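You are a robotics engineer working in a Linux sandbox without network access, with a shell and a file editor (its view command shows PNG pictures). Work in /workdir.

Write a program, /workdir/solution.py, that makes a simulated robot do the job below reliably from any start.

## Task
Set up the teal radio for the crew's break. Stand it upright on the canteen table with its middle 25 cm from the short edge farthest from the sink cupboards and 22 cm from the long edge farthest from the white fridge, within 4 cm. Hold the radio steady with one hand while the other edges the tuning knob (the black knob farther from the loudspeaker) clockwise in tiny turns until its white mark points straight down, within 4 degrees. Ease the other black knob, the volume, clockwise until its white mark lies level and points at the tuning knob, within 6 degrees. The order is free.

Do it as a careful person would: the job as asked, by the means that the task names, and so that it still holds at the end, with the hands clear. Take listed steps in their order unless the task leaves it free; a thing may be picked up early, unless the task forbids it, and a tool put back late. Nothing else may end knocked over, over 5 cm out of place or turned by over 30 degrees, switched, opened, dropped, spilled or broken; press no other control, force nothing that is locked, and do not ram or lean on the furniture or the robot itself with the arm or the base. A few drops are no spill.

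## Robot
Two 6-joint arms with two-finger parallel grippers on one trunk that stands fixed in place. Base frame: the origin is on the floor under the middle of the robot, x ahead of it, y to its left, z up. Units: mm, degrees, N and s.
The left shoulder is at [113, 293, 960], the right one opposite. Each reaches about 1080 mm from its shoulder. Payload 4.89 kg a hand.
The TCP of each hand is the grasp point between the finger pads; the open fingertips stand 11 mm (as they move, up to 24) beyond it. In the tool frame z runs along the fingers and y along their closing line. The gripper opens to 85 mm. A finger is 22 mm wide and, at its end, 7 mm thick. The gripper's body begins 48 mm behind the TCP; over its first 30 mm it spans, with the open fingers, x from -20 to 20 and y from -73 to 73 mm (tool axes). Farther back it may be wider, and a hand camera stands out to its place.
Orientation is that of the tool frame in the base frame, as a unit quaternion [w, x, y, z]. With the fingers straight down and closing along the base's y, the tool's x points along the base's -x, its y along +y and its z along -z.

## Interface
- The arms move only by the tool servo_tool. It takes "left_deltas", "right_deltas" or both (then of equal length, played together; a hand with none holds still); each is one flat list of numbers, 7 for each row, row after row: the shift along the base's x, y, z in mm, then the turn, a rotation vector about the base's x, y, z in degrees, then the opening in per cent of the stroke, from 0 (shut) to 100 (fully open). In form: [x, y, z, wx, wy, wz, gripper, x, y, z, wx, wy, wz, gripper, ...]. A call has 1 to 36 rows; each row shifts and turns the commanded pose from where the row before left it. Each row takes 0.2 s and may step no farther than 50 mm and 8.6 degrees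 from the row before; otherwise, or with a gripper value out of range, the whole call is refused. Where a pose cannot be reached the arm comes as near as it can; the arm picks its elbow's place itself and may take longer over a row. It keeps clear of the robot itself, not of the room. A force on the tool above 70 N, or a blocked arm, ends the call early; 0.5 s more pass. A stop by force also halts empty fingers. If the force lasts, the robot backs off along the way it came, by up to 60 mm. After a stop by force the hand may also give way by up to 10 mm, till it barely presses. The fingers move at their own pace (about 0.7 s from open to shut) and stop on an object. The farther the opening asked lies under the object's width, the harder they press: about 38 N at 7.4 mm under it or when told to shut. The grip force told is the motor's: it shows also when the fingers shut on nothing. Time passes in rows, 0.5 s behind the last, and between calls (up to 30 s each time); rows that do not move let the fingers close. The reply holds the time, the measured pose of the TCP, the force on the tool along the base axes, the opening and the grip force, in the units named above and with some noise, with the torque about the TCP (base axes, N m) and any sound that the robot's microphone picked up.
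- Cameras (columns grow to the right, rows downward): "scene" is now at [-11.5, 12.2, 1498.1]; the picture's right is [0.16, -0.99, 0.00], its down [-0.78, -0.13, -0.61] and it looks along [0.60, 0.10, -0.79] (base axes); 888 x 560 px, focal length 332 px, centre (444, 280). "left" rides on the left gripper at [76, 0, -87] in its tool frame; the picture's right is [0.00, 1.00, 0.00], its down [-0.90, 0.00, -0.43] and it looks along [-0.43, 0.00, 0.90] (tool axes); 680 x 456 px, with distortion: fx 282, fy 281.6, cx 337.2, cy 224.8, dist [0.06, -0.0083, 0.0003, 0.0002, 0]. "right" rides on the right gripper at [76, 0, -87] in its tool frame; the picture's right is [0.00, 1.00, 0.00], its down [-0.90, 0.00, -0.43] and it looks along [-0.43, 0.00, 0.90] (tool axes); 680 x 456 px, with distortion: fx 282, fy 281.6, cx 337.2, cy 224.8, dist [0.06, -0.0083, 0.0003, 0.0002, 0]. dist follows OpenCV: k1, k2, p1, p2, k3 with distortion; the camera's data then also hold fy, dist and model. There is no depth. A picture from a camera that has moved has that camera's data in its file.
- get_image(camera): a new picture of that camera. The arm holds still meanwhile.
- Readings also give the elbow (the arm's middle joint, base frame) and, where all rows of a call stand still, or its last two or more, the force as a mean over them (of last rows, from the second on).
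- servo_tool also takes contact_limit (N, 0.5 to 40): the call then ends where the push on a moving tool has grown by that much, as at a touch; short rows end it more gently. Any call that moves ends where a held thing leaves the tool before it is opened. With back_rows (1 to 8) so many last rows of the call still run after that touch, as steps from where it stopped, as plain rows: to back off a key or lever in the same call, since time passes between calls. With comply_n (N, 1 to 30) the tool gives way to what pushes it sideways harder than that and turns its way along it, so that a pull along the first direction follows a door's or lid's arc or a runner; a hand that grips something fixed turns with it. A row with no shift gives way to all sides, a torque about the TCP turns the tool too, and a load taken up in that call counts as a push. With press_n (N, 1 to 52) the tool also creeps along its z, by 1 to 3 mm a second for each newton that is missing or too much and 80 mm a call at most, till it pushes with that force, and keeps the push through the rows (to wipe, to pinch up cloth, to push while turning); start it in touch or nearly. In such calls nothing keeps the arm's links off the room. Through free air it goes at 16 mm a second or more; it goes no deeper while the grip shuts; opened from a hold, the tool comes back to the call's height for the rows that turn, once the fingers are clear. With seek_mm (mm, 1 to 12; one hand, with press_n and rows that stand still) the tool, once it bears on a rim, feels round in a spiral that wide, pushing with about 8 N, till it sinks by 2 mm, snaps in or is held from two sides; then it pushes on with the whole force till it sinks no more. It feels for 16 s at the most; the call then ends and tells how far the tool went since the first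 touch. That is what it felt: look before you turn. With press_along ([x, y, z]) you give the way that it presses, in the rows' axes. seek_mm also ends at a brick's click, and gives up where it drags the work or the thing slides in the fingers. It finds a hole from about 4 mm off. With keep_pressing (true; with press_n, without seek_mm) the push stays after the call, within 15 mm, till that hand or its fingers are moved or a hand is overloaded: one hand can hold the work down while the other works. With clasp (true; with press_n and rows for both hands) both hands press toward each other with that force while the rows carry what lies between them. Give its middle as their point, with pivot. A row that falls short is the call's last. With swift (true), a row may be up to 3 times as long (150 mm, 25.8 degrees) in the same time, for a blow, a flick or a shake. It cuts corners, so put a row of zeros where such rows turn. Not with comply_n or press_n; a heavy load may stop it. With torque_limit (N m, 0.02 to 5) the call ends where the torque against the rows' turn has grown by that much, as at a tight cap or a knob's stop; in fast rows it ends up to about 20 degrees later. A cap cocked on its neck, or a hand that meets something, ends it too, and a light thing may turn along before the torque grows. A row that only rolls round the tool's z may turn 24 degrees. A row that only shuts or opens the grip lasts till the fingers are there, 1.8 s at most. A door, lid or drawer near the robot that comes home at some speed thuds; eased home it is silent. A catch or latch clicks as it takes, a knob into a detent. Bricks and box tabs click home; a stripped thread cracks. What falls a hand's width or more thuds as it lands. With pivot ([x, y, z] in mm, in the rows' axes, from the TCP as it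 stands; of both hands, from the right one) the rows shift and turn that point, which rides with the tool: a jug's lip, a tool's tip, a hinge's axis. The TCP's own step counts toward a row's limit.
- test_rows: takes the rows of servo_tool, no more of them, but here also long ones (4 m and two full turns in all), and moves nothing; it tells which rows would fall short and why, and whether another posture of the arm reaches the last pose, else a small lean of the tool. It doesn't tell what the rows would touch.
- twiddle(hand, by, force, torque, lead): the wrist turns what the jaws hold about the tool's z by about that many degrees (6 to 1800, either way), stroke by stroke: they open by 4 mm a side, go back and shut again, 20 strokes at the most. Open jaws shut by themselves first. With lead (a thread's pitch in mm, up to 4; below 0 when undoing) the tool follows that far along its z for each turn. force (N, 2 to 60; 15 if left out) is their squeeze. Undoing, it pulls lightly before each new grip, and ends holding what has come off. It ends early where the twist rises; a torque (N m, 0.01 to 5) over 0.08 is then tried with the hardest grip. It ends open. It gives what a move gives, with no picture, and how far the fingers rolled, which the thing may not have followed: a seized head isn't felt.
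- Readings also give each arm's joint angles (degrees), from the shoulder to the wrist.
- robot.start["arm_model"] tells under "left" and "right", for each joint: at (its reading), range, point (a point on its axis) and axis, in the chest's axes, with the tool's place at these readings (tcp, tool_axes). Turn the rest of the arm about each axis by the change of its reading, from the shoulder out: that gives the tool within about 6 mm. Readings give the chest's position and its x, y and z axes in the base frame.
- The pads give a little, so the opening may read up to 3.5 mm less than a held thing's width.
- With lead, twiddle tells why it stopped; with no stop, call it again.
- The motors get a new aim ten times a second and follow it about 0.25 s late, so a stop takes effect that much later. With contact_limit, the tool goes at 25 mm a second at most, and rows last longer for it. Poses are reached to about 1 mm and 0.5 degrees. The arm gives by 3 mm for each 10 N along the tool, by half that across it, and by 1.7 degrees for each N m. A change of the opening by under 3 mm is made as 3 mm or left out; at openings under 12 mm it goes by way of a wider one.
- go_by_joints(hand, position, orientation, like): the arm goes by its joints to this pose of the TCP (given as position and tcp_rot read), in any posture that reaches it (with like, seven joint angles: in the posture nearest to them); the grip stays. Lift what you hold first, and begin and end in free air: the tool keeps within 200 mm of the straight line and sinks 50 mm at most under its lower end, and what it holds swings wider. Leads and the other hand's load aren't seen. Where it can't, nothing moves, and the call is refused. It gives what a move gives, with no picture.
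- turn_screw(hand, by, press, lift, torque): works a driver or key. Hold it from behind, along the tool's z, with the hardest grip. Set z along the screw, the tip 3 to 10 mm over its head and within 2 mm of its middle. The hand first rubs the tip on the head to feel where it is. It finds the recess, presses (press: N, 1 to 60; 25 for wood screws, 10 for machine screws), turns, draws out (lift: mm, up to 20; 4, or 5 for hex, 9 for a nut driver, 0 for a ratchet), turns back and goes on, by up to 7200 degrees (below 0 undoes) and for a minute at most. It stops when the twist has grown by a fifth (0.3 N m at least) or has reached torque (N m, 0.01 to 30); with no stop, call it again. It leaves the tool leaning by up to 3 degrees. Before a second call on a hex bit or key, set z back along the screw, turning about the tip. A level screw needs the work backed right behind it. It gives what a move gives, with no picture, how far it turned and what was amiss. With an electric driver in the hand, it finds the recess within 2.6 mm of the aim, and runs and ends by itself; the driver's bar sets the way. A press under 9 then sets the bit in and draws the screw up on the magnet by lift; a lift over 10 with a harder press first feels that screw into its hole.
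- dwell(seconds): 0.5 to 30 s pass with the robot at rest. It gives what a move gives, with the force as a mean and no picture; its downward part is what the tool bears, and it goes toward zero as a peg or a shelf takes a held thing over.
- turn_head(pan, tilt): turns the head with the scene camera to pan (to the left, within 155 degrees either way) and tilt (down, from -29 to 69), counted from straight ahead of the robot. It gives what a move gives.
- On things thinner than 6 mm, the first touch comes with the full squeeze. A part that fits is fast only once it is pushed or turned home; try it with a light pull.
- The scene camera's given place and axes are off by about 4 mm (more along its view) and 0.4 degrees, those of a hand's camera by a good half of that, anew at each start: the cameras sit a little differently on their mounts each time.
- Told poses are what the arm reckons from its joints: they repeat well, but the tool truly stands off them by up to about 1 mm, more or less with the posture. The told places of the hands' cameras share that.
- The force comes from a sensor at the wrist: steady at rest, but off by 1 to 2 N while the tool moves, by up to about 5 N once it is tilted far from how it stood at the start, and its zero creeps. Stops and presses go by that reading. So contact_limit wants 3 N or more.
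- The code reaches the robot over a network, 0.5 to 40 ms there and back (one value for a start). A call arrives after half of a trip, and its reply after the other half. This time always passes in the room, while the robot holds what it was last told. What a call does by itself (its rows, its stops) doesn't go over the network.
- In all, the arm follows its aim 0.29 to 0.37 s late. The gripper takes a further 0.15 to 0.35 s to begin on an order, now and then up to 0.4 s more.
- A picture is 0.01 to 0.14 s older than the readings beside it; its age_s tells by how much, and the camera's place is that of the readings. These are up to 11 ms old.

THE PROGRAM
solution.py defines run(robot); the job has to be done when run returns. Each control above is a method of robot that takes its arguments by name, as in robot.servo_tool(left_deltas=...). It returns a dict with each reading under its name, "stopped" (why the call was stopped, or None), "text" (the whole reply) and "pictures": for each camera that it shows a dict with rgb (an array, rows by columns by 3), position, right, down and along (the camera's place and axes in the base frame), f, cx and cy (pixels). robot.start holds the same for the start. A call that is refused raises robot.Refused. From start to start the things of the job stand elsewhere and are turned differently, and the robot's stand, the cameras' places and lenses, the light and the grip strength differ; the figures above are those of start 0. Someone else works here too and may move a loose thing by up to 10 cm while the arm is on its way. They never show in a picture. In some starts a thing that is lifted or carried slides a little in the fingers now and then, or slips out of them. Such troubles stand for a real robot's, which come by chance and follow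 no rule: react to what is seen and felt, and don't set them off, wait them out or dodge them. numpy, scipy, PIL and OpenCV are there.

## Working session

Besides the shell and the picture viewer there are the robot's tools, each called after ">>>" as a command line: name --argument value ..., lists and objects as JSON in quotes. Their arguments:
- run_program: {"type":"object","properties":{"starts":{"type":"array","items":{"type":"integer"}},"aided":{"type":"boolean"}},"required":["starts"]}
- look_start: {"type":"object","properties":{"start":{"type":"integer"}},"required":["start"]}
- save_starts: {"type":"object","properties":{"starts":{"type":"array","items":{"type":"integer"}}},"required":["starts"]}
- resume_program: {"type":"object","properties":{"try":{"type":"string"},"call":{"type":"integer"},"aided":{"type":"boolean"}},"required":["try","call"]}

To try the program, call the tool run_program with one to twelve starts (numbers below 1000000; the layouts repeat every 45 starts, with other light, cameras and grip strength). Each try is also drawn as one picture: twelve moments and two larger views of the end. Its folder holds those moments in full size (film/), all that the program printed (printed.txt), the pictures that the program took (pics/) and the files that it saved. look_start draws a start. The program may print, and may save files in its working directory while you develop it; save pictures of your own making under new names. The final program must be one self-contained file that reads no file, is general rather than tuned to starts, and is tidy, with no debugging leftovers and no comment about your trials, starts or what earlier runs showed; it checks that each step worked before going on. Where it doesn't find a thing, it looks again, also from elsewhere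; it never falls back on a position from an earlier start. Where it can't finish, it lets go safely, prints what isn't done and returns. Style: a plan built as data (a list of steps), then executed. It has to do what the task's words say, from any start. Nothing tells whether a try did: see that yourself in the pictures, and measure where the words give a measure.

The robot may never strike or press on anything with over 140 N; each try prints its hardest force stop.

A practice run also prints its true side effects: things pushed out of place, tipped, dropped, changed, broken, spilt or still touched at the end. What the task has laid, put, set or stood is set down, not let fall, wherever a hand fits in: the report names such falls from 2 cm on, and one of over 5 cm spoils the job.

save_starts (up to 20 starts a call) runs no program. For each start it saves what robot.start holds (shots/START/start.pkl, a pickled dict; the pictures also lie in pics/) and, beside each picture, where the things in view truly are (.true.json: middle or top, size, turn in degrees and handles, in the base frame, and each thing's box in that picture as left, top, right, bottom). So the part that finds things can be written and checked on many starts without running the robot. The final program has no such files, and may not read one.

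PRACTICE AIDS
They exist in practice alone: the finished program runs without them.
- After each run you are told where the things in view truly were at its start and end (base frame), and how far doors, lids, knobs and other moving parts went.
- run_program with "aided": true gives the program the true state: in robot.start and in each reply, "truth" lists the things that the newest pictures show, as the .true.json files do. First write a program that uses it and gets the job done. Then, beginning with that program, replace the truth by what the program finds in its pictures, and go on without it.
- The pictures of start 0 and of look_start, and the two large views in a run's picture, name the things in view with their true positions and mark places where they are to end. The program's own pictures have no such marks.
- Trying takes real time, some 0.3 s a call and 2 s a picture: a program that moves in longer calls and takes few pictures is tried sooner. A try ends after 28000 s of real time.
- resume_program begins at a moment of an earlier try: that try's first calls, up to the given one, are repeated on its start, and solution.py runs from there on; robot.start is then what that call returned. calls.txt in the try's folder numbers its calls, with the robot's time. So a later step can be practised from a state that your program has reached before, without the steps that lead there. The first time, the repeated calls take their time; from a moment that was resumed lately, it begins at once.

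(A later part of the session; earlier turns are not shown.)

View /workdir/runs/010_start0/film.png

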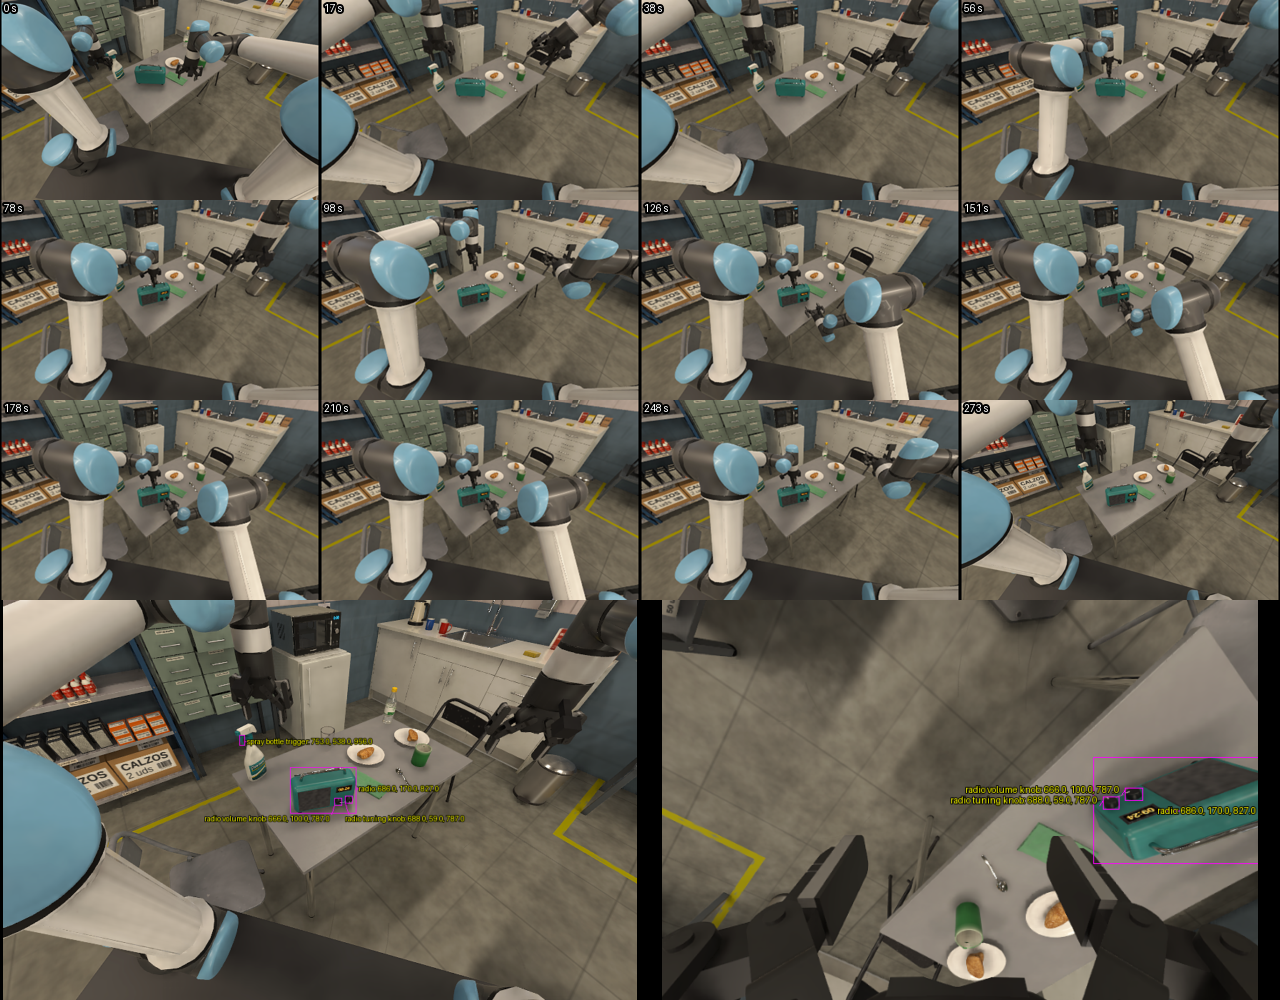

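```bash
cd /workdir/runs/010_start0; grep -v '^   [0-9]' dev.txt; grep -A12 '  carry' dev.txt | cut -c1-130; ls -la log.pkl
```

```text
[4 11s] raise_hands None 
[12 25s] find_radio radio err [-1.3  0.3 -3.6] yaw -0.1 sc 1.005 
[18 42s] find_table radio err [-1.3  0.3 -3.6] yaw -0.1 sc 1.005 
[24 60s] find_place radio err [-1.3  0.3 -3.6] yaw -0.1 sc 1.005 goal err [-1.  -2.7 -3.6]
[24 60s] map_things radio err [-1.3  0.3 -3.6] yaw -0.1 sc 1.005 
  look radio err [-0.   0.3 -4.1] yaw -0.0 sc 1.004
  look radio err [-0.1  1.  -4.4] yaw 0.1 sc 1.004
  carry 0.30 left [180.   0.   0.] [771. 217.  97.] [684. 169.  97.] [684. 169. -62.] [684. 169. -62.] radio err [-1.   0.4 -4.6] yaw 0.0 sc 1.005
  look radio err [-0.7 -0.3 -4.5] yaw 0.3 sc 1.005
[40 132s] bring_to_bench radio err [-0.7 -0.3 -4.5] yaw 0.3 sc 1.005 cost 0.32 holder left
  look radio err [-0.8 -0.5 -4.6] yaw 0.2 sc 1.005
  look radio err [-0.3 -0.7 -4.4] yaw 0.3 sc 1.005
[51 166s] hold radio err [-0.6 -0.4 -4.1] yaw 0.2 sc 1.004 
[60 206s] find_knobs radio err [-0.6 -0.4 -4.1] yaw 0.2 sc 1.004 [ 0.5 -0.9 -1.1] [ 0.2 -1.1 -0.7] cam [-2.4 -0.6  2.4]
  volume rest 50.1 [140.0, 40.0]
  volume rest 42.1 [140.0, 48.6]
  volume rest 33.2 [140.0, 57.9]
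  volume rest 22.9 [140.0, 66.6]
  volume rest 15.1 [140.0, 75.2]
  volume rest -2.0 [140.0, 90.3]
[90 296s] set_knob radio err [-0.6 -0.4 -4.1] yaw 0.2 sc 1.004 
  tuning rest 38.6 [140.0, 90.2]
  tuning rest 35.1 [144.0, 90.2]
  tuning rest 30.9 [148.1, 90.1]
  tuning rest 28.0 [151.7, 90.1]
  tuning rest 23.0 [155.4, 90.1]
  tuning rest 19.6 [159.2, 90.1]
  tuning rest 15.5 [163.1, 90.1]
  tuning rest 12.2 [166.9, 90.0]
  tuning rest 8.0 [171.4, 90.0]
  tuning rest -0.8 [180.3, 90.0]
[140 412s] set_knob radio err [-0.6 -0.4 -4.1] yaw 0.2 sc 1.004 
  volume rest 0.5 [180.2, 90.0]
  tuning rest -0.2 [180.2, 90.0]
[143 419s] check_marks radio err [-0.6 -0.4 -4.1] yaw 0.2 sc 1.004 
[152 454s] stand_back radio err [-0.6 -0.4 -4.1] yaw 0.2 sc 1.004 
[152 454s] bring_to_goal radio err [-0.6 -0.4 -4.1] yaw 0.2 sc 1.004 
[152 454s] stand_back radio err [-0.6 -0.4 -4.1] yaw 0.2 sc 1.004 
[160 468s] check_place radio err [-2.6 -0.6 -3.8] yaw 1.5 sc 1.003 
  carry 0.30 left [180.   0.   0.] [771. 217.  97.] [684. 169.  97.] [684. 169. -62.] [684. 169. -62.] radio err [-1.   0.4 -4.6] 
   33 servo_tool ['left_deltas'] l [772.9, 218.0, 930.2] F[0.5, 0.0, -11.1] w11.6 g38.1 r [509.4, -286.0, 1209.3] F[0.0, -0.3, 0.0
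   34 dwell ['seconds'] l [772.9, 218.0, 930.2] F[0.3, 0.0, -11.1] w11.6 g37.4 r [509.4, -286.0, 1209.3] F[0.3, 0.0, 0.1] w85.2 g0
   35 servo_tool ['left_deltas'] l [684.2, 168.5, 930.4] F[0.2, 0.3, -10.7] w11.6 g38.0 r [509.4, -286.0, 1209.3] F[0.2, -0.3, 0.2
   36 servo_tool ['left_deltas'] l [684.9, 168.5, 930.3] F[0.6, 0.6, -10.4] w11.6 g37.8 r [509.4, -286.0, 1209.3] F[0.3, -0.1, 0.5
   37 servo_tool ['left_deltas', 'contact_limit'] l [685.0, 169.0, 916.5] F[0.3, 0.2, -7.8] w11.6 g38.0 r [509.4, -286.0, 1209.3] 
   38 servo_tool ['left_deltas'] l [685.0, 169.1, 916.6] F[0.5, 0.0, 0.8] w44.0 g0.0 r [509.1, -286.1, 1209.4] F[0.4, 0.0, 0.3] w8
   39 servo_tool ['left_deltas'] l [684.9, 169.3, 1086.6] F[0.3, 0.5, 0.7] w44.0 g0.0 r [509.1, -286.1, 1209.4] F[0.5, 0.2, 0.2] w
  look radio err [-0.7 -0.3 -4.5] yaw 0.3 sc 1.005
[40 132s] bring_to_bench radio err [-0.7 -0.3 -4.5] yaw 0.3 sc 1.005 cost 0.32 holder left
   41 servo_tool ['left_deltas'] l [508.8, 285.3, 1210.0] F[-0.1, -0.4, -0.5] w44.0 g0.0 r [509.1, -286.1, 1209.4] F[-0.2, -0.1, 0
   42 servo_tool ['left_deltas'] l [508.9, 285.2, 1210.0] F[0.2, -0.6, -0.3] w85.2 g0.1 r [509.1, -286.1, 1209.4] F[-0.4, -0.1, 0.
   43 go_by_joints ['hand', 'position', 'orientation', 'like'] l [509.0, 285.2, 1209.9] F[0.9, -0.8, 0.6] w85.2 g0.1 r [651.0, -28
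-rw-r--r-- 1 agent agent 16284958 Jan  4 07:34 log.pkl
```

>>> run_program --starts '[132,134,120,111,123,131,105,93,96,103,109,128]' --aided true

```text
start 132: the program ran to its end; ended at 1261 s after 654 calls; force stops 0; side effects: radio tipped; picture: runs/011_start132/film.png
truly, at the start (base frame, mm): radio middle [854.0, 63.0, 824.0], turned 26.0 degrees; canteen table top top [1175.0, 41.0, 728.0], turned 46.0 degrees; radio volume knob middle [923.0, 40.0, 784.0], turned to 40.0 degrees (shut 0.0, open 270.0); spray bottle trigger middle [678.0, -152.0, 953.0], turned to -0.0 degrees (shut 0.0, open 20.0); spray bottle middle [693.0, -118.0, 863.0], turned 66.0 degrees
truly, at the end (base frame, mm): radio middle [988.0, -364.0, 783.0], turned -24.0 degrees; canteen table top top [1175.0, 41.0, 728.0], turned 46.0 degrees; spray bottle trigger middle [678.0, -152.0, 953.0], turned to -0.0 degrees (shut 0.0, open 20.0)
truly, parts that move: radio volume knob turns from 0 (shut) to 270 (open) degrees: 40 at the start, 39.9 to 91 on the way, 89.7 at the end; spray bottle trigger turns from 0 (shut) to 20 (open) degrees: -0 at the start, -0 to -0 on the way, -0 at the end; radio tuning knob turns from 0 (shut) to 270 (open) degrees: 140 at the start, 140 to 180.3 on the way, 179.9 at the end
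Couldn't stand the radio at its place: the radio isn't under the hand
Couldn't find the radio: no upright teal radio is to be seen
Couldn't find the radio: no upright teal radio is to be seen
Couldn't find the radio: no upright teal radio is to be seen
Couldn't find the radio: no upright teal radio is to be seen
Couldn't find the radio: no upright teal radio is to be seen
Couldn't find the radio: no upright teal radio is to be seen
Not done: find the radio; see what else stands on the table; let go of the radio; stand the radio at its place; take the hands clear; check the radio's place.

start 134: the program did not end by itself; ended at 116 s after 56 calls; force stops 0; side effects: none; picture: runs/011_start134/film.png
truly, at the start (base frame, mm): radio middle [697.0, -435.0, 827.0], turned 86.0 degrees; canteen table top top [566.0, -725.0, 731.0], turned -91.0 degrees; radio tuning knob middle [756.0, -341.0, 787.0], turned to 140.0 degrees (shut 0.0, open 270.0); spray bottle trigger middle [801.0, -246.0, 956.0], turned to -0.0 degrees (shut 0.0, open 20.0); dish cloth middle [442.0, -670.0, 732.0], its own corners [[334.0, -640.0, 732.0], [335.0, -641.0, 733.0], [531.0, -608.0, 733.0], [531.0, -606.0, 732.0]], 52% lying open; spray bottle middle [812.0, -281.0, 866.0], turned -71.0 degrees; teaspoon middle [359.0, -840.0, 738.0], turned -21.0 degrees
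truly, at the end (base frame, mm): radio middle [470.0, -424.0, 827.0], turned -169.0 degrees; canteen table top top [566.0, -725.0, 731.0], turned -91.0 degrees; radio tuning knob middle [364.0, -392.0, 787.0], turned to 140.0 degrees (shut 0.0, open 270.0); radio volume knob middle [410.0, -383.0, 787.0], turned to 40.0 degrees (shut 0.0, open 270.0); spray bottle trigger middle [801.0, -246.0, 956.0], turned to -0.0 degrees (shut 0.0, open 20.0); dish cloth middle [442.0, -670.0, 732.0], its own corners [[334.0, -640.0, 732.0], [335.0, -641.0, 733.0], [531.0, -608.0, 733.0], [531.0, -606.0, 732.0]], 52% lying open
truly, parts that move: radio tuning knob turns from 0 (shut) to 270 (open) degrees: 140 at the start, 140 to 140 on the way, 140 at the end; spray bottle trigger turns from 0 (shut) to 20 (open) degrees: -0 at the start, -0 to -0 on the way, -0 at the end; radio volume knob turns from 0 (shut) to 270 (open) degrees: 40 at the start, 40 to 40 on the way, 40 at the end

start 120: the program did not end by itself; ended at 176 s after 78 calls; force stops 0; side effects: none; picture: runs/011_start120/film.png
truly, at the start (base frame, mm): radio middle [881.0, -605.0, 830.0], turned -92.0 degrees; canteen table top top [573.0, -783.0, 734.0], turned -97.0 degrees; radio tuning knob middle [826.0, -702.0, 790.0], turned to 140.0 degrees (shut 0.0, open 270.0); radio volume knob middle [828.0, -655.0, 790.0], turned to 40.0 degrees (shut 0.0, open 270.0); dish cloth middle [454.0, -717.0, 735.0], its own corners [[350.0, -676.0, 735.0], [351.0, -677.0, 736.0], [549.0, -664.0, 736.0], [549.0, -661.0, 735.0]], 52% lying open; spray bottle trigger middle [852.0, -329.0, 960.0], turned to -0.0 degrees (shut 0.0, open 20.0); bread roll middle [602.0, -883.0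, 759.0]; teaspoon middle [355.0, -878.0, 741.0], turned -27.0 degrees
truly, at the end (base frame, mm): radio middle [881.0, -605.0, 830.0], turned -92.0 degrees; canteen table top top [573.0, -783.0, 734.0], turned -97.0 degrees; radio tuning knob middle [826.0, -702.0, 790.0], turned to 140.0 degrees (shut 0.0, open 270.0); radio volume knob middle [828.0, -655.0, 790.0], turned to 40.0 degrees (shut 0.0, open 270.0); spray bottle trigger middle [852.0, -329.0, 960.0], turned to -0.0 degrees (shut 0.0, open 20.0)
truly, parts that move: radio tuning knob turns from 0 (shut) to 270 (open) degrees: 140 at the start, 140 to 140 on the way, 140 at the end; radio volume knob turns from 0 (shut) to 270 (open) degrees: 40 at the start, 40 to 40 on the way, 40 at the end; spray bottle trigger turns from 0 (shut) to 20 (open) degrees: -0 at the start, -0 to -0 on the way, -0 at the end
Couldn't stand the radio where both hands reach it: the right hand didn't get where it was sent (stopped in row 14 (right hand): the force on the tool changed by as much as was asked; the commanded pose now lies on the row's line, as far along as the tool got)
Couldn't stand the radio where both hands reach it: the radio isn't under the hand
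Couldn't stand the radio where both hands reach it: the radio isn't under the hand

start 111: the program ran to its end; ended at 284 s after 154 calls; force stops 0; side effects: none; picture: runs/011_start111/film.png
truly, at the start (base frame, mm): radio middle [793.0, 40.0, 819.0], turned 161.0 degrees; canteen table top top [1029.0, 205.0, 723.0], turned 50.0 degrees; radio tuning knob middle [717.0, 121.0, 779.0], turned to 140.0 degrees (shut 0.0, open 270.0); radio volume knob middle [761.0, 105.0, 779.0], turned to 40.0 degrees (shut 0.0, open 270.0); spray bottle trigger middle [546.0, -22.0, 948.0], turned to -0.0 degrees (shut 0.0, open 20.0); tumbler middle [834.0, 369.0, 769.0], turned 50.0 degrees; spray bottle middle [559.0, 12.0, 858.0], turned 70.0 degrees
truly, at the end (base frame, mm): radio middle [913.0, -92.0, 819.0], turned -145.0 degrees; canteen table top top [1029.0, 205.0, 723.0], turned 50.0 degrees; radio tuning knob middle [802.0, -106.0, 779.0], turned to 180.1 degrees (shut 0.0, open 270.0); radio volume knob middle [841.0, -79.0, 779.0], turned to 90.0 degrees (shut 0.0, open 270.0); spray bottle trigger middle [546.0, -22.0, 948.0], turned to -0.0 degrees (shut 0.0, open 20.0)
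truly, parts that move: radio tuning knob turns from 0 (shut) to 270 (open) degrees: 140 at the start, 140 to 180.4 on the way, 180.1 at the end; radio volume knob turns from 0 (shut) to 270 (open) degrees: 40 at the start, 40 to 90.3 on the way, 90 at the end; spray bottle trigger turns from 0 (shut) to 20 (open) degrees: -0 at the start, -0 to -0 on the way, -0 at the end
Done: the radio stands at its place with both knobs set.

start 123: the program ran to its end; ended at 686 s after 302 calls; force stops 1, the hardest at 70 N; side effects: none; picture: runs/011_start123/film.png
truly, at the start (base frame, mm): radio middle [969.0, 283.0, 833.0], turned -138.0 degrees; canteen table top top [954.0, 29.0, 737.0], turned -39.0 degrees; radio tuning knob middle [861.0, 255.0, 793.0], turned to 140.0 degrees (shut 0.0, open 270.0); radio volume knob middle [896.0, 286.0, 793.0], turned to 40.0 degrees (shut 0.0, open 270.0); spray bottle trigger middle [717.0, 506.0, 962.0], turned to -0.0 degrees (shut 0.0, open 20.0); spray bottle middle [752.0, 494.0, 872.0], turned -19.0 degrees; dish cloth middle [835.0, -36.0, 738.0], its own corners [[746.0, -103.0, 737.0], [747.0, -103.0, 739.0], [840.0, 72.0, 738.0], [838.0, 73.0, 737.0]], 52% lying open
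truly, at the end (base frame, mm): radio middle [651.0, 131.0, 833.0], turned -62.0 degrees; canteen table top top [954.0, 29.0, 737.0], turned -39.0 degrees; radio tuning knob middle [653.0, 20.0, 793.0], turned to 164.5 degrees (shut 0.0, open 270.0); radio volume knob middle [631.0, 61.0, 793.0], turned to 90.0 degrees (shut 0.0, open 270.0); spray bottle trigger middle [717.0, 506.0, 962.0], turned to -0.0 degrees (shut 0.0, open 20.0)
truly, parts that move: radio tuning knob turns from 0 (shut) to 270 (open) degrees: 140 at the start, 140 to 164.5 on the way, 164.5 at the end; radio volume knob turns from 0 (shut) to 270 (open) degrees: 40 at the start, 40 to 90 on the way, 90 at the end; spray bottle trigger turns from 0 (shut) to 20 (open) degrees: -0 at the start, -0 to -0 on the way, -0 at the end
Couldn't stand the radio where both hands reach it: the left hand didn't get where it was sent (stopped in row 13 (left hand): the force on the tool changed by as much as was asked; the commanded pose now lies on the row's line, as far along as the tool got)
Couldn't stand the radio where both hands reach it: the left hand didn't get where it was sent (stopped in row 11 (left hand): the force on the tool changed by as much as was asked; the commanded pose now lies on the row's line, as far along as the tool got)
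Couldn't stand the radio where both hands reach it: the left hand didn't get where it was sent (stopped in row 11 (left hand): the force on the tool changed by as much as was asked; the commanded pose now lies on the row's line, as far along as the tool got)
  call 87 stopped in row 1 (left hand): the force on the tool passed its limit at 70 N (the readings are from after the stop); the commanded pose is now the measured one
Couldn't stand the radio where both hands reach it: the left hand hasn't got the radio's handle
Couldn't stand the radio where both hands reach it: the radio isn't under the hand
Couldn't edge the tuning knob round: the fingers haven't got the tuning knob
Couldn't edge the tuning knob round: the fingers haven't got the tuning knob
Not done: edge the tuning knob round; check both marks; let go of the radio; stand the radio at its place; take the hands clear; check the radio's place.

start 131: the program ran to its end; ended at 314 s after 176 calls; force stops 0; side effects: none; picture: runs/011_start131/film.png
truly, at the start (base frame, mm): radio middle [516.0, 593.0, 828.0], turned 127.0 degrees; canteen table top top [771.0, 520.0, 732.0], turned -5.0 degrees; spray bottle trigger middle [308.0, 784.0, 958.0], turned to -0.0 degrees (shut 0.0, open 20.0); spray bottle middle [343.0, 794.0, 867.0], turned 15.0 degrees; tumbler middle [794.0, 774.0, 778.0], turned -5.0 degrees; dish cloth middle [709.0, 400.0, 733.0], its own corners [[672.0, 294.0, 733.0], [673.0, 295.0, 734.0], [652.0, 492.0, 734.0], [650.0, 492.0, 733.0]], 52% lying open
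truly, at the end (base frame, mm): radio middle [463.0, 444.0, 828.0], turned -40.0 degrees; canteen table top top [771.0, 520.0, 732.0], turned -5.0 degrees; radio tuning knob middle [505.0, 342.0, 788.0], turned to 180.1 degrees (shut 0.0, open 270.0); radio volume knob middle [469.0, 372.0, 788.0], turned to 90.0 degrees (shut 0.0, open 270.0)
truly, parts that move: spray bottle trigger turns from 0 (shut) to 20 (open) degrees: -0 at the start, -0 to -0 on the way, -0 at the end; radio tuning knob turns from 0 (shut) to 270 (open) degrees: 140 at the start, 140 to 180.3 on the way, 180.1 at the end; radio volume knob turns from 0 (shut) to 270 (open) degrees: 40 at the start, 40 to 90.3 on the way, 90 at the end
Done: the radio stands at its place with both knobs set.

start 105: the program ran to its end; ended at 304 s after 159 calls; force stops 0; side effects: none; picture: runs/011_start105/film.png
truly, at the start (base frame, mm): radio middle [556.0, -418.0, 823.0], turned 145.0 degrees; canteen table top top [533.0, -771.0, 727.0], turned -95.0 degrees; radio tuning knob middle [505.0, -319.0, 783.0], turned to 140.0 degrees (shut 0.0, open 270.0); radio volume knob middle [544.0, -346.0, 783.0], turned to 40.0 degrees (shut 0.0, open 270.0); spray bottle trigger middle [798.0, -309.0, 953.0], turned to -0.0 degrees (shut 0.0, open 20.0); dish cloth middle [412.0, -709.0, 728.0], its own corners [[307.0, -672.0, 728.0], [308.0, -673.0, 729.0], [505.0, -652.0, 729.0], [505.0, -650.0, 728.0]], 52% lying open; spray bottle middle [807.0, -344.0, 862.0], turned -75.0 degrees
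truly, at the end (base frame, mm): radio middle [453.0, -464.0, 823.0], turned -161.0 degrees; canteen table top top [533.0, -771.0, 727.0], turned -95.0 degrees; radio tuning knob middle [343.0, -448.0, 783.0], turned to 180.1 degrees (shut 0.0, open 270.0); radio volume knob middle [387.0, -433.0, 783.0], turned to 90.0 degrees (shut 0.0, open 270.0); spray bottle trigger middle [798.0, -309.0, 953.0], turned to -0.0 degrees (shut 0.0, open 20.0)
truly, parts that move: radio tuning knob turns from 0 (shut) to 270 (open) degrees: 140 at the start, 140 to 180.4 on the way, 180.1 at the end; radio volume knob turns from 0 (shut) to 270 (open) degrees: 40 at the start, 40 to 90.3 on the way, 90 at the end; spray bottle trigger turns from 0 (shut) to 20 (open) degrees: -0 at the start, -0 to -0 on the way, -0 at the end
Done: the radio stands at its place with both knobs set.

start 93: the program ran to its end; ended at 284 s after 154 calls; force stops 0; side effects: none; picture: runs/011_start93/film.png
truly, at the start (base frame, mm): radio middle [891.0, 294.0, 826.0], turned -80.0 degrees; canteen table top top [923.0, -23.0, 730.0], turned -42.0 degrees; radio tuning knob middle [857.0, 188.0, 786.0], turned to 140.0 degrees (shut 0.0, open 270.0); radio volume knob middle [849.0, 234.0, 786.0], turned to 40.0 degrees (shut 0.0, open 270.0); spray bottle trigger middle [714.0, 468.0, 956.0], turned to -0.0 degrees (shut 0.0, open 20.0); spray bottle middle [748.0, 454.0, 865.0], turned -22.0 degrees; dish cloth middle [801.0, -81.0, 731.0], its own corners [[707.0, -143.0, 731.0], [709.0, -143.0, 732.0], [812.0, 27.0, 732.0], [810.0, 28.0, 731.0]], 52% lying open; teaspoon middle [874.0, -255.0, 738.0], turned 28.0 degrees
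truly, at the end (base frame, mm): radio middle [630.0, 102.0, 826.0], turned -68.0 degrees; canteen table top top [923.0, -23.0, 730.0], turned -42.0 degrees; radio tuning knob middle [620.0, -9.0, 786.0], turned to 180.1 degrees (shut 0.0, open 270.0); radio volume knob middle [602.0, 34.0, 786.0], turned to 90.0 degrees (shut 0.0, open 270.0); spray bottle trigger middle [714.0, 468.0, 956.0], turned to -0.0 degrees (shut 0.0, open 20.0)
truly, parts that move: radio tuning knob turns from 0 (shut) to 270 (open) degrees: 140 at the start, 140 to 180.4 on the way, 180.1 at the end; radio volume knob turns from 0 (shut) to 270 (open) degrees: 40 at the start, 40 to 90.3 on the way, 90 at the end; spray bottle trigger turns from 0 (shut) to 20 (open) degrees: -0 at the start, -0 to -0 on the way, -0 at the end
Done: the radio stands at its place with both knobs set.

start 96: the program ran to its end; ended at 846 s after 525 calls; force stops 0; side effects: radio tipped; picture: runs/011_start96/film.png
truly, at the start (base frame, mm): radio middle [822.0, -561.0, 823.0], turned 6.0 degrees; canteen table top top [684.0, -699.0, 727.0], turned -88.0 degrees; dish cloth middle [556.0, -652.0, 728.0], its own corners [[447.0, -629.0, 727.0], [448.0, -630.0, 729.0], [641.0, -584.0, 728.0], [641.0, -582.0, 727.0]], 52% lying open; spray bottle trigger middle [887.0, -206.0, 952.0], turned to -0.0 degrees (shut 0.0, open 20.0); teaspoon middle [484.0, -827.0, 734.0], turned -18.0 degrees; spray bottle middle [901.0, -240.0, 862.0], turned -68.0 degrees
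truly, at the end (base frame, mm): radio middle [593.0, -300.0, 781.0], turned -170.0 degrees; canteen table top top [684.0, -699.0, 727.0], turned -88.0 degrees
truly, parts that move: spray bottle trigger turns from 0 (shut) to 20 (open) degrees: -0 at the start, -0 to -0 on the way, -0 at the end; radio tuning knob turns from 0 (shut) to 270 (open) degrees: 140 at the start, 140 to 140 on the way, 140 at the end; radio volume knob turns from 0 (shut) to 270 (open) degrees: 40 at the start, 40 to 40 on the way, 40 at the end
Couldn't stand the radio where both hands reach it: the radio isn't under the hand
Couldn't find the radio: no upright teal radio is to be seen
Couldn't find the radio: no upright teal radio is to be seen
Couldn't find the radio: no upright teal radio is to be seen
Couldn't find the radio: no upright teal radio is to be seen
Couldn't find the radio: no upright teal radio is to be seen
Couldn't find the radio: no upright teal radio is to be seen
Not done: find the radio; see what else stands on the table; stand the radio where both hands reach it; hold the radio steady; find the knobs; ease the volume knob round; edge the tuning knob round; check both marks; let go of the radio; stand the radio at its place; take the hands clear; check the radio's place.

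start 103: the program ran to its end; ended at 280 s after 157 calls; force stops 0; side effects: none; picture: runs/011_start103/film.png
truly, at the start (base frame, mm): radio middle [840.0, 200.0, 836.0], turned -55.0 degrees; canteen table top top [984.0, -147.0, 740.0], turned -50.0 degrees; radio tuning knob middle [854.0, 89.0, 796.0], turned to 140.0 degrees (shut 0.0, open 270.0); radio volume knob middle [828.0, 128.0, 796.0], turned to 40.0 degrees (shut 0.0, open 270.0); spray bottle trigger middle [845.0, 368.0, 965.0], turned to -0.0 degrees (shut 0.0, open 20.0); spray bottle middle [877.0, 349.0, 875.0], turned -30.0 degrees; dish cloth middle [855.0, -188.0, 741.0], its own corners [[754.0, -236.0, 740.0], [755.0, -236.0, 742.0], [881.0, -82.0, 741.0], [879.0, -81.0, 740.0]], 52% lying open
truly, at the end (base frame, mm): radio middle [715.0, 16.0, 836.0], turned -132.0 degrees; canteen table top top [984.0, -147.0, 740.0], turned -50.0 degrees; radio tuning knob middle [611.0, -23.0, 796.0], turned to 180.1 degrees (shut 0.0, open 270.0); radio volume knob middle [642.0, 12.0, 796.0], turned to 90.0 degrees (shut 0.0, open 270.0); spray bottle trigger middle [845.0, 368.0, 965.0], turned to -0.0 degrees (shut 0.0, open 20.0)
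truly, parts that move: radio tuning knob turns from 0 (shut) to 270 (open) degrees: 140 at the start, 140 to 180.4 on the way, 180.1 at the end; radio volume knob turns from 0 (shut) to 270 (open) degrees: 40 at the start, 40 to 90.1 on the way, 90 at the end; spray bottle trigger turns from 0 (shut) to 20 (open) degrees: -0 at the start, -0 to -0 on the way, -0 at the end
Done: the radio stands at its place with both knobs set.

start 109: the program ran to its end; ended at 293 s after 155 calls; force stops 0; side effects: none; picture: runs/011_start109/film.png
truly, at the start (base frame, mm): radio middle [905.0, 278.0, 826.0], turned 153.0 degrees; canteen table top top [947.0, -24.0, 730.0], turned -42.0 degrees; radio tuning knob middle [841.0, 369.0, 786.0], turned to 140.0 degrees (shut 0.0, open 270.0); spray bottle trigger middle [738.0, 466.0, 956.0], turned to -0.0 degrees (shut 0.0, open 20.0); spray bottle middle [772.0, 452.0, 865.0], turned -22.0 degrees; dish cloth middle [825.0, -82.0, 731.0], its own corners [[731.0, -144.0, 731.0], [732.0, -144.0, 732.0], [836.0, 26.0, 732.0], [834.0, 27.0, 731.0]], 52% lying open
truly, at the end (base frame, mm): radio middle [656.0, 94.0, 826.0], turned -69.0 degrees; canteen table top top [947.0, -24.0, 730.0], turned -42.0 degrees; radio tuning knob middle [644.0, -17.0, 786.0], turned to 180.1 degrees (shut 0.0, open 270.0); radio volume knob middle [627.0, 27.0, 786.0], turned to 90.0 degrees (shut 0.0, open 270.0); spray bottle trigger middle [738.0, 466.0, 956.0], turned to -0.0 degrees (shut 0.0, open 20.0)
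truly, parts that move: radio tuning knob turns from 0 (shut) to 270 (open) degrees: 140 at the start, 140 to 180.4 on the way, 180.1 at the end; spray bottle trigger turns from 0 (shut) to 20 (open) degrees: -0 at the start, -0 to -0 on the way, -0 at the end; radio volume knob turns from 0 (shut) to 270 (open) degrees: 40 at the start, 40 to 90 on the way, 90 at the end
Done: the radio stands at its place with both knobs set.

start 128: the program ran to its end; ended at 290 s after 154 calls; force stops 0; side effects: none; picture: runs/011_start128/film.png
truly, at the start (base frame, mm): radio middle [479.0, -515.0, 832.0], turned 173.0 degrees; radio tuning knob middle [387.0, -451.0, 792.0], turned to 140.0 degrees (shut 0.0, open 270.0); radio volume knob middle [434.0, -457.0, 792.0], turned to 40.0 degrees (shut 0.0, open 270.0); dish cloth middle [492.0, -650.0, 737.0], its own corners [[382.0, -628.0, 737.0], [383.0, -629.0, 738.0], [576.0, -581.0, 738.0], [575.0, -579.0, 737.0]], 52% lying open; spray bottle trigger middle [817.0, -200.0, 961.0], turned to -0.0 degrees (shut 0.0, open 20.0); spray bottle middle [831.0, -234.0, 871.0], turned -67.0 degrees
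truly, at the end (base frame, mm): radio middle [497.0, -404.0, 832.0], turned -167.0 degrees; canteen table top top [619.0, -695.0, 736.0], turned -87.0 degrees; radio tuning knob middle [389.0, -375.0, 792.0], turned to 180.1 degrees (shut 0.0, open 270.0); radio volume knob middle [434.0, -365.0, 792.0], turned to 90.0 degrees (shut 0.0, open 270.0); spray bottle trigger middle [817.0, -200.0, 961.0], turned to -0.0 degrees (shut 0.0, open 20.0)
truly, parts that move: radio tuning knob turns from 0 (shut) to 270 (open) degrees: 140 at the start, 140 to 180.4 on the way, 180.1 at the end; radio volume knob turns from 0 (shut) to 270 (open) degrees: 40 at the start, 40 to 90.3 on the way, 90 at the end; spray bottle trigger turns from 0 (shut) to 20 (open) degrees: -0 at the start, -0 to -0 on the way, -0 at the end
Done: the radio stands at its place with both knobs set.
```

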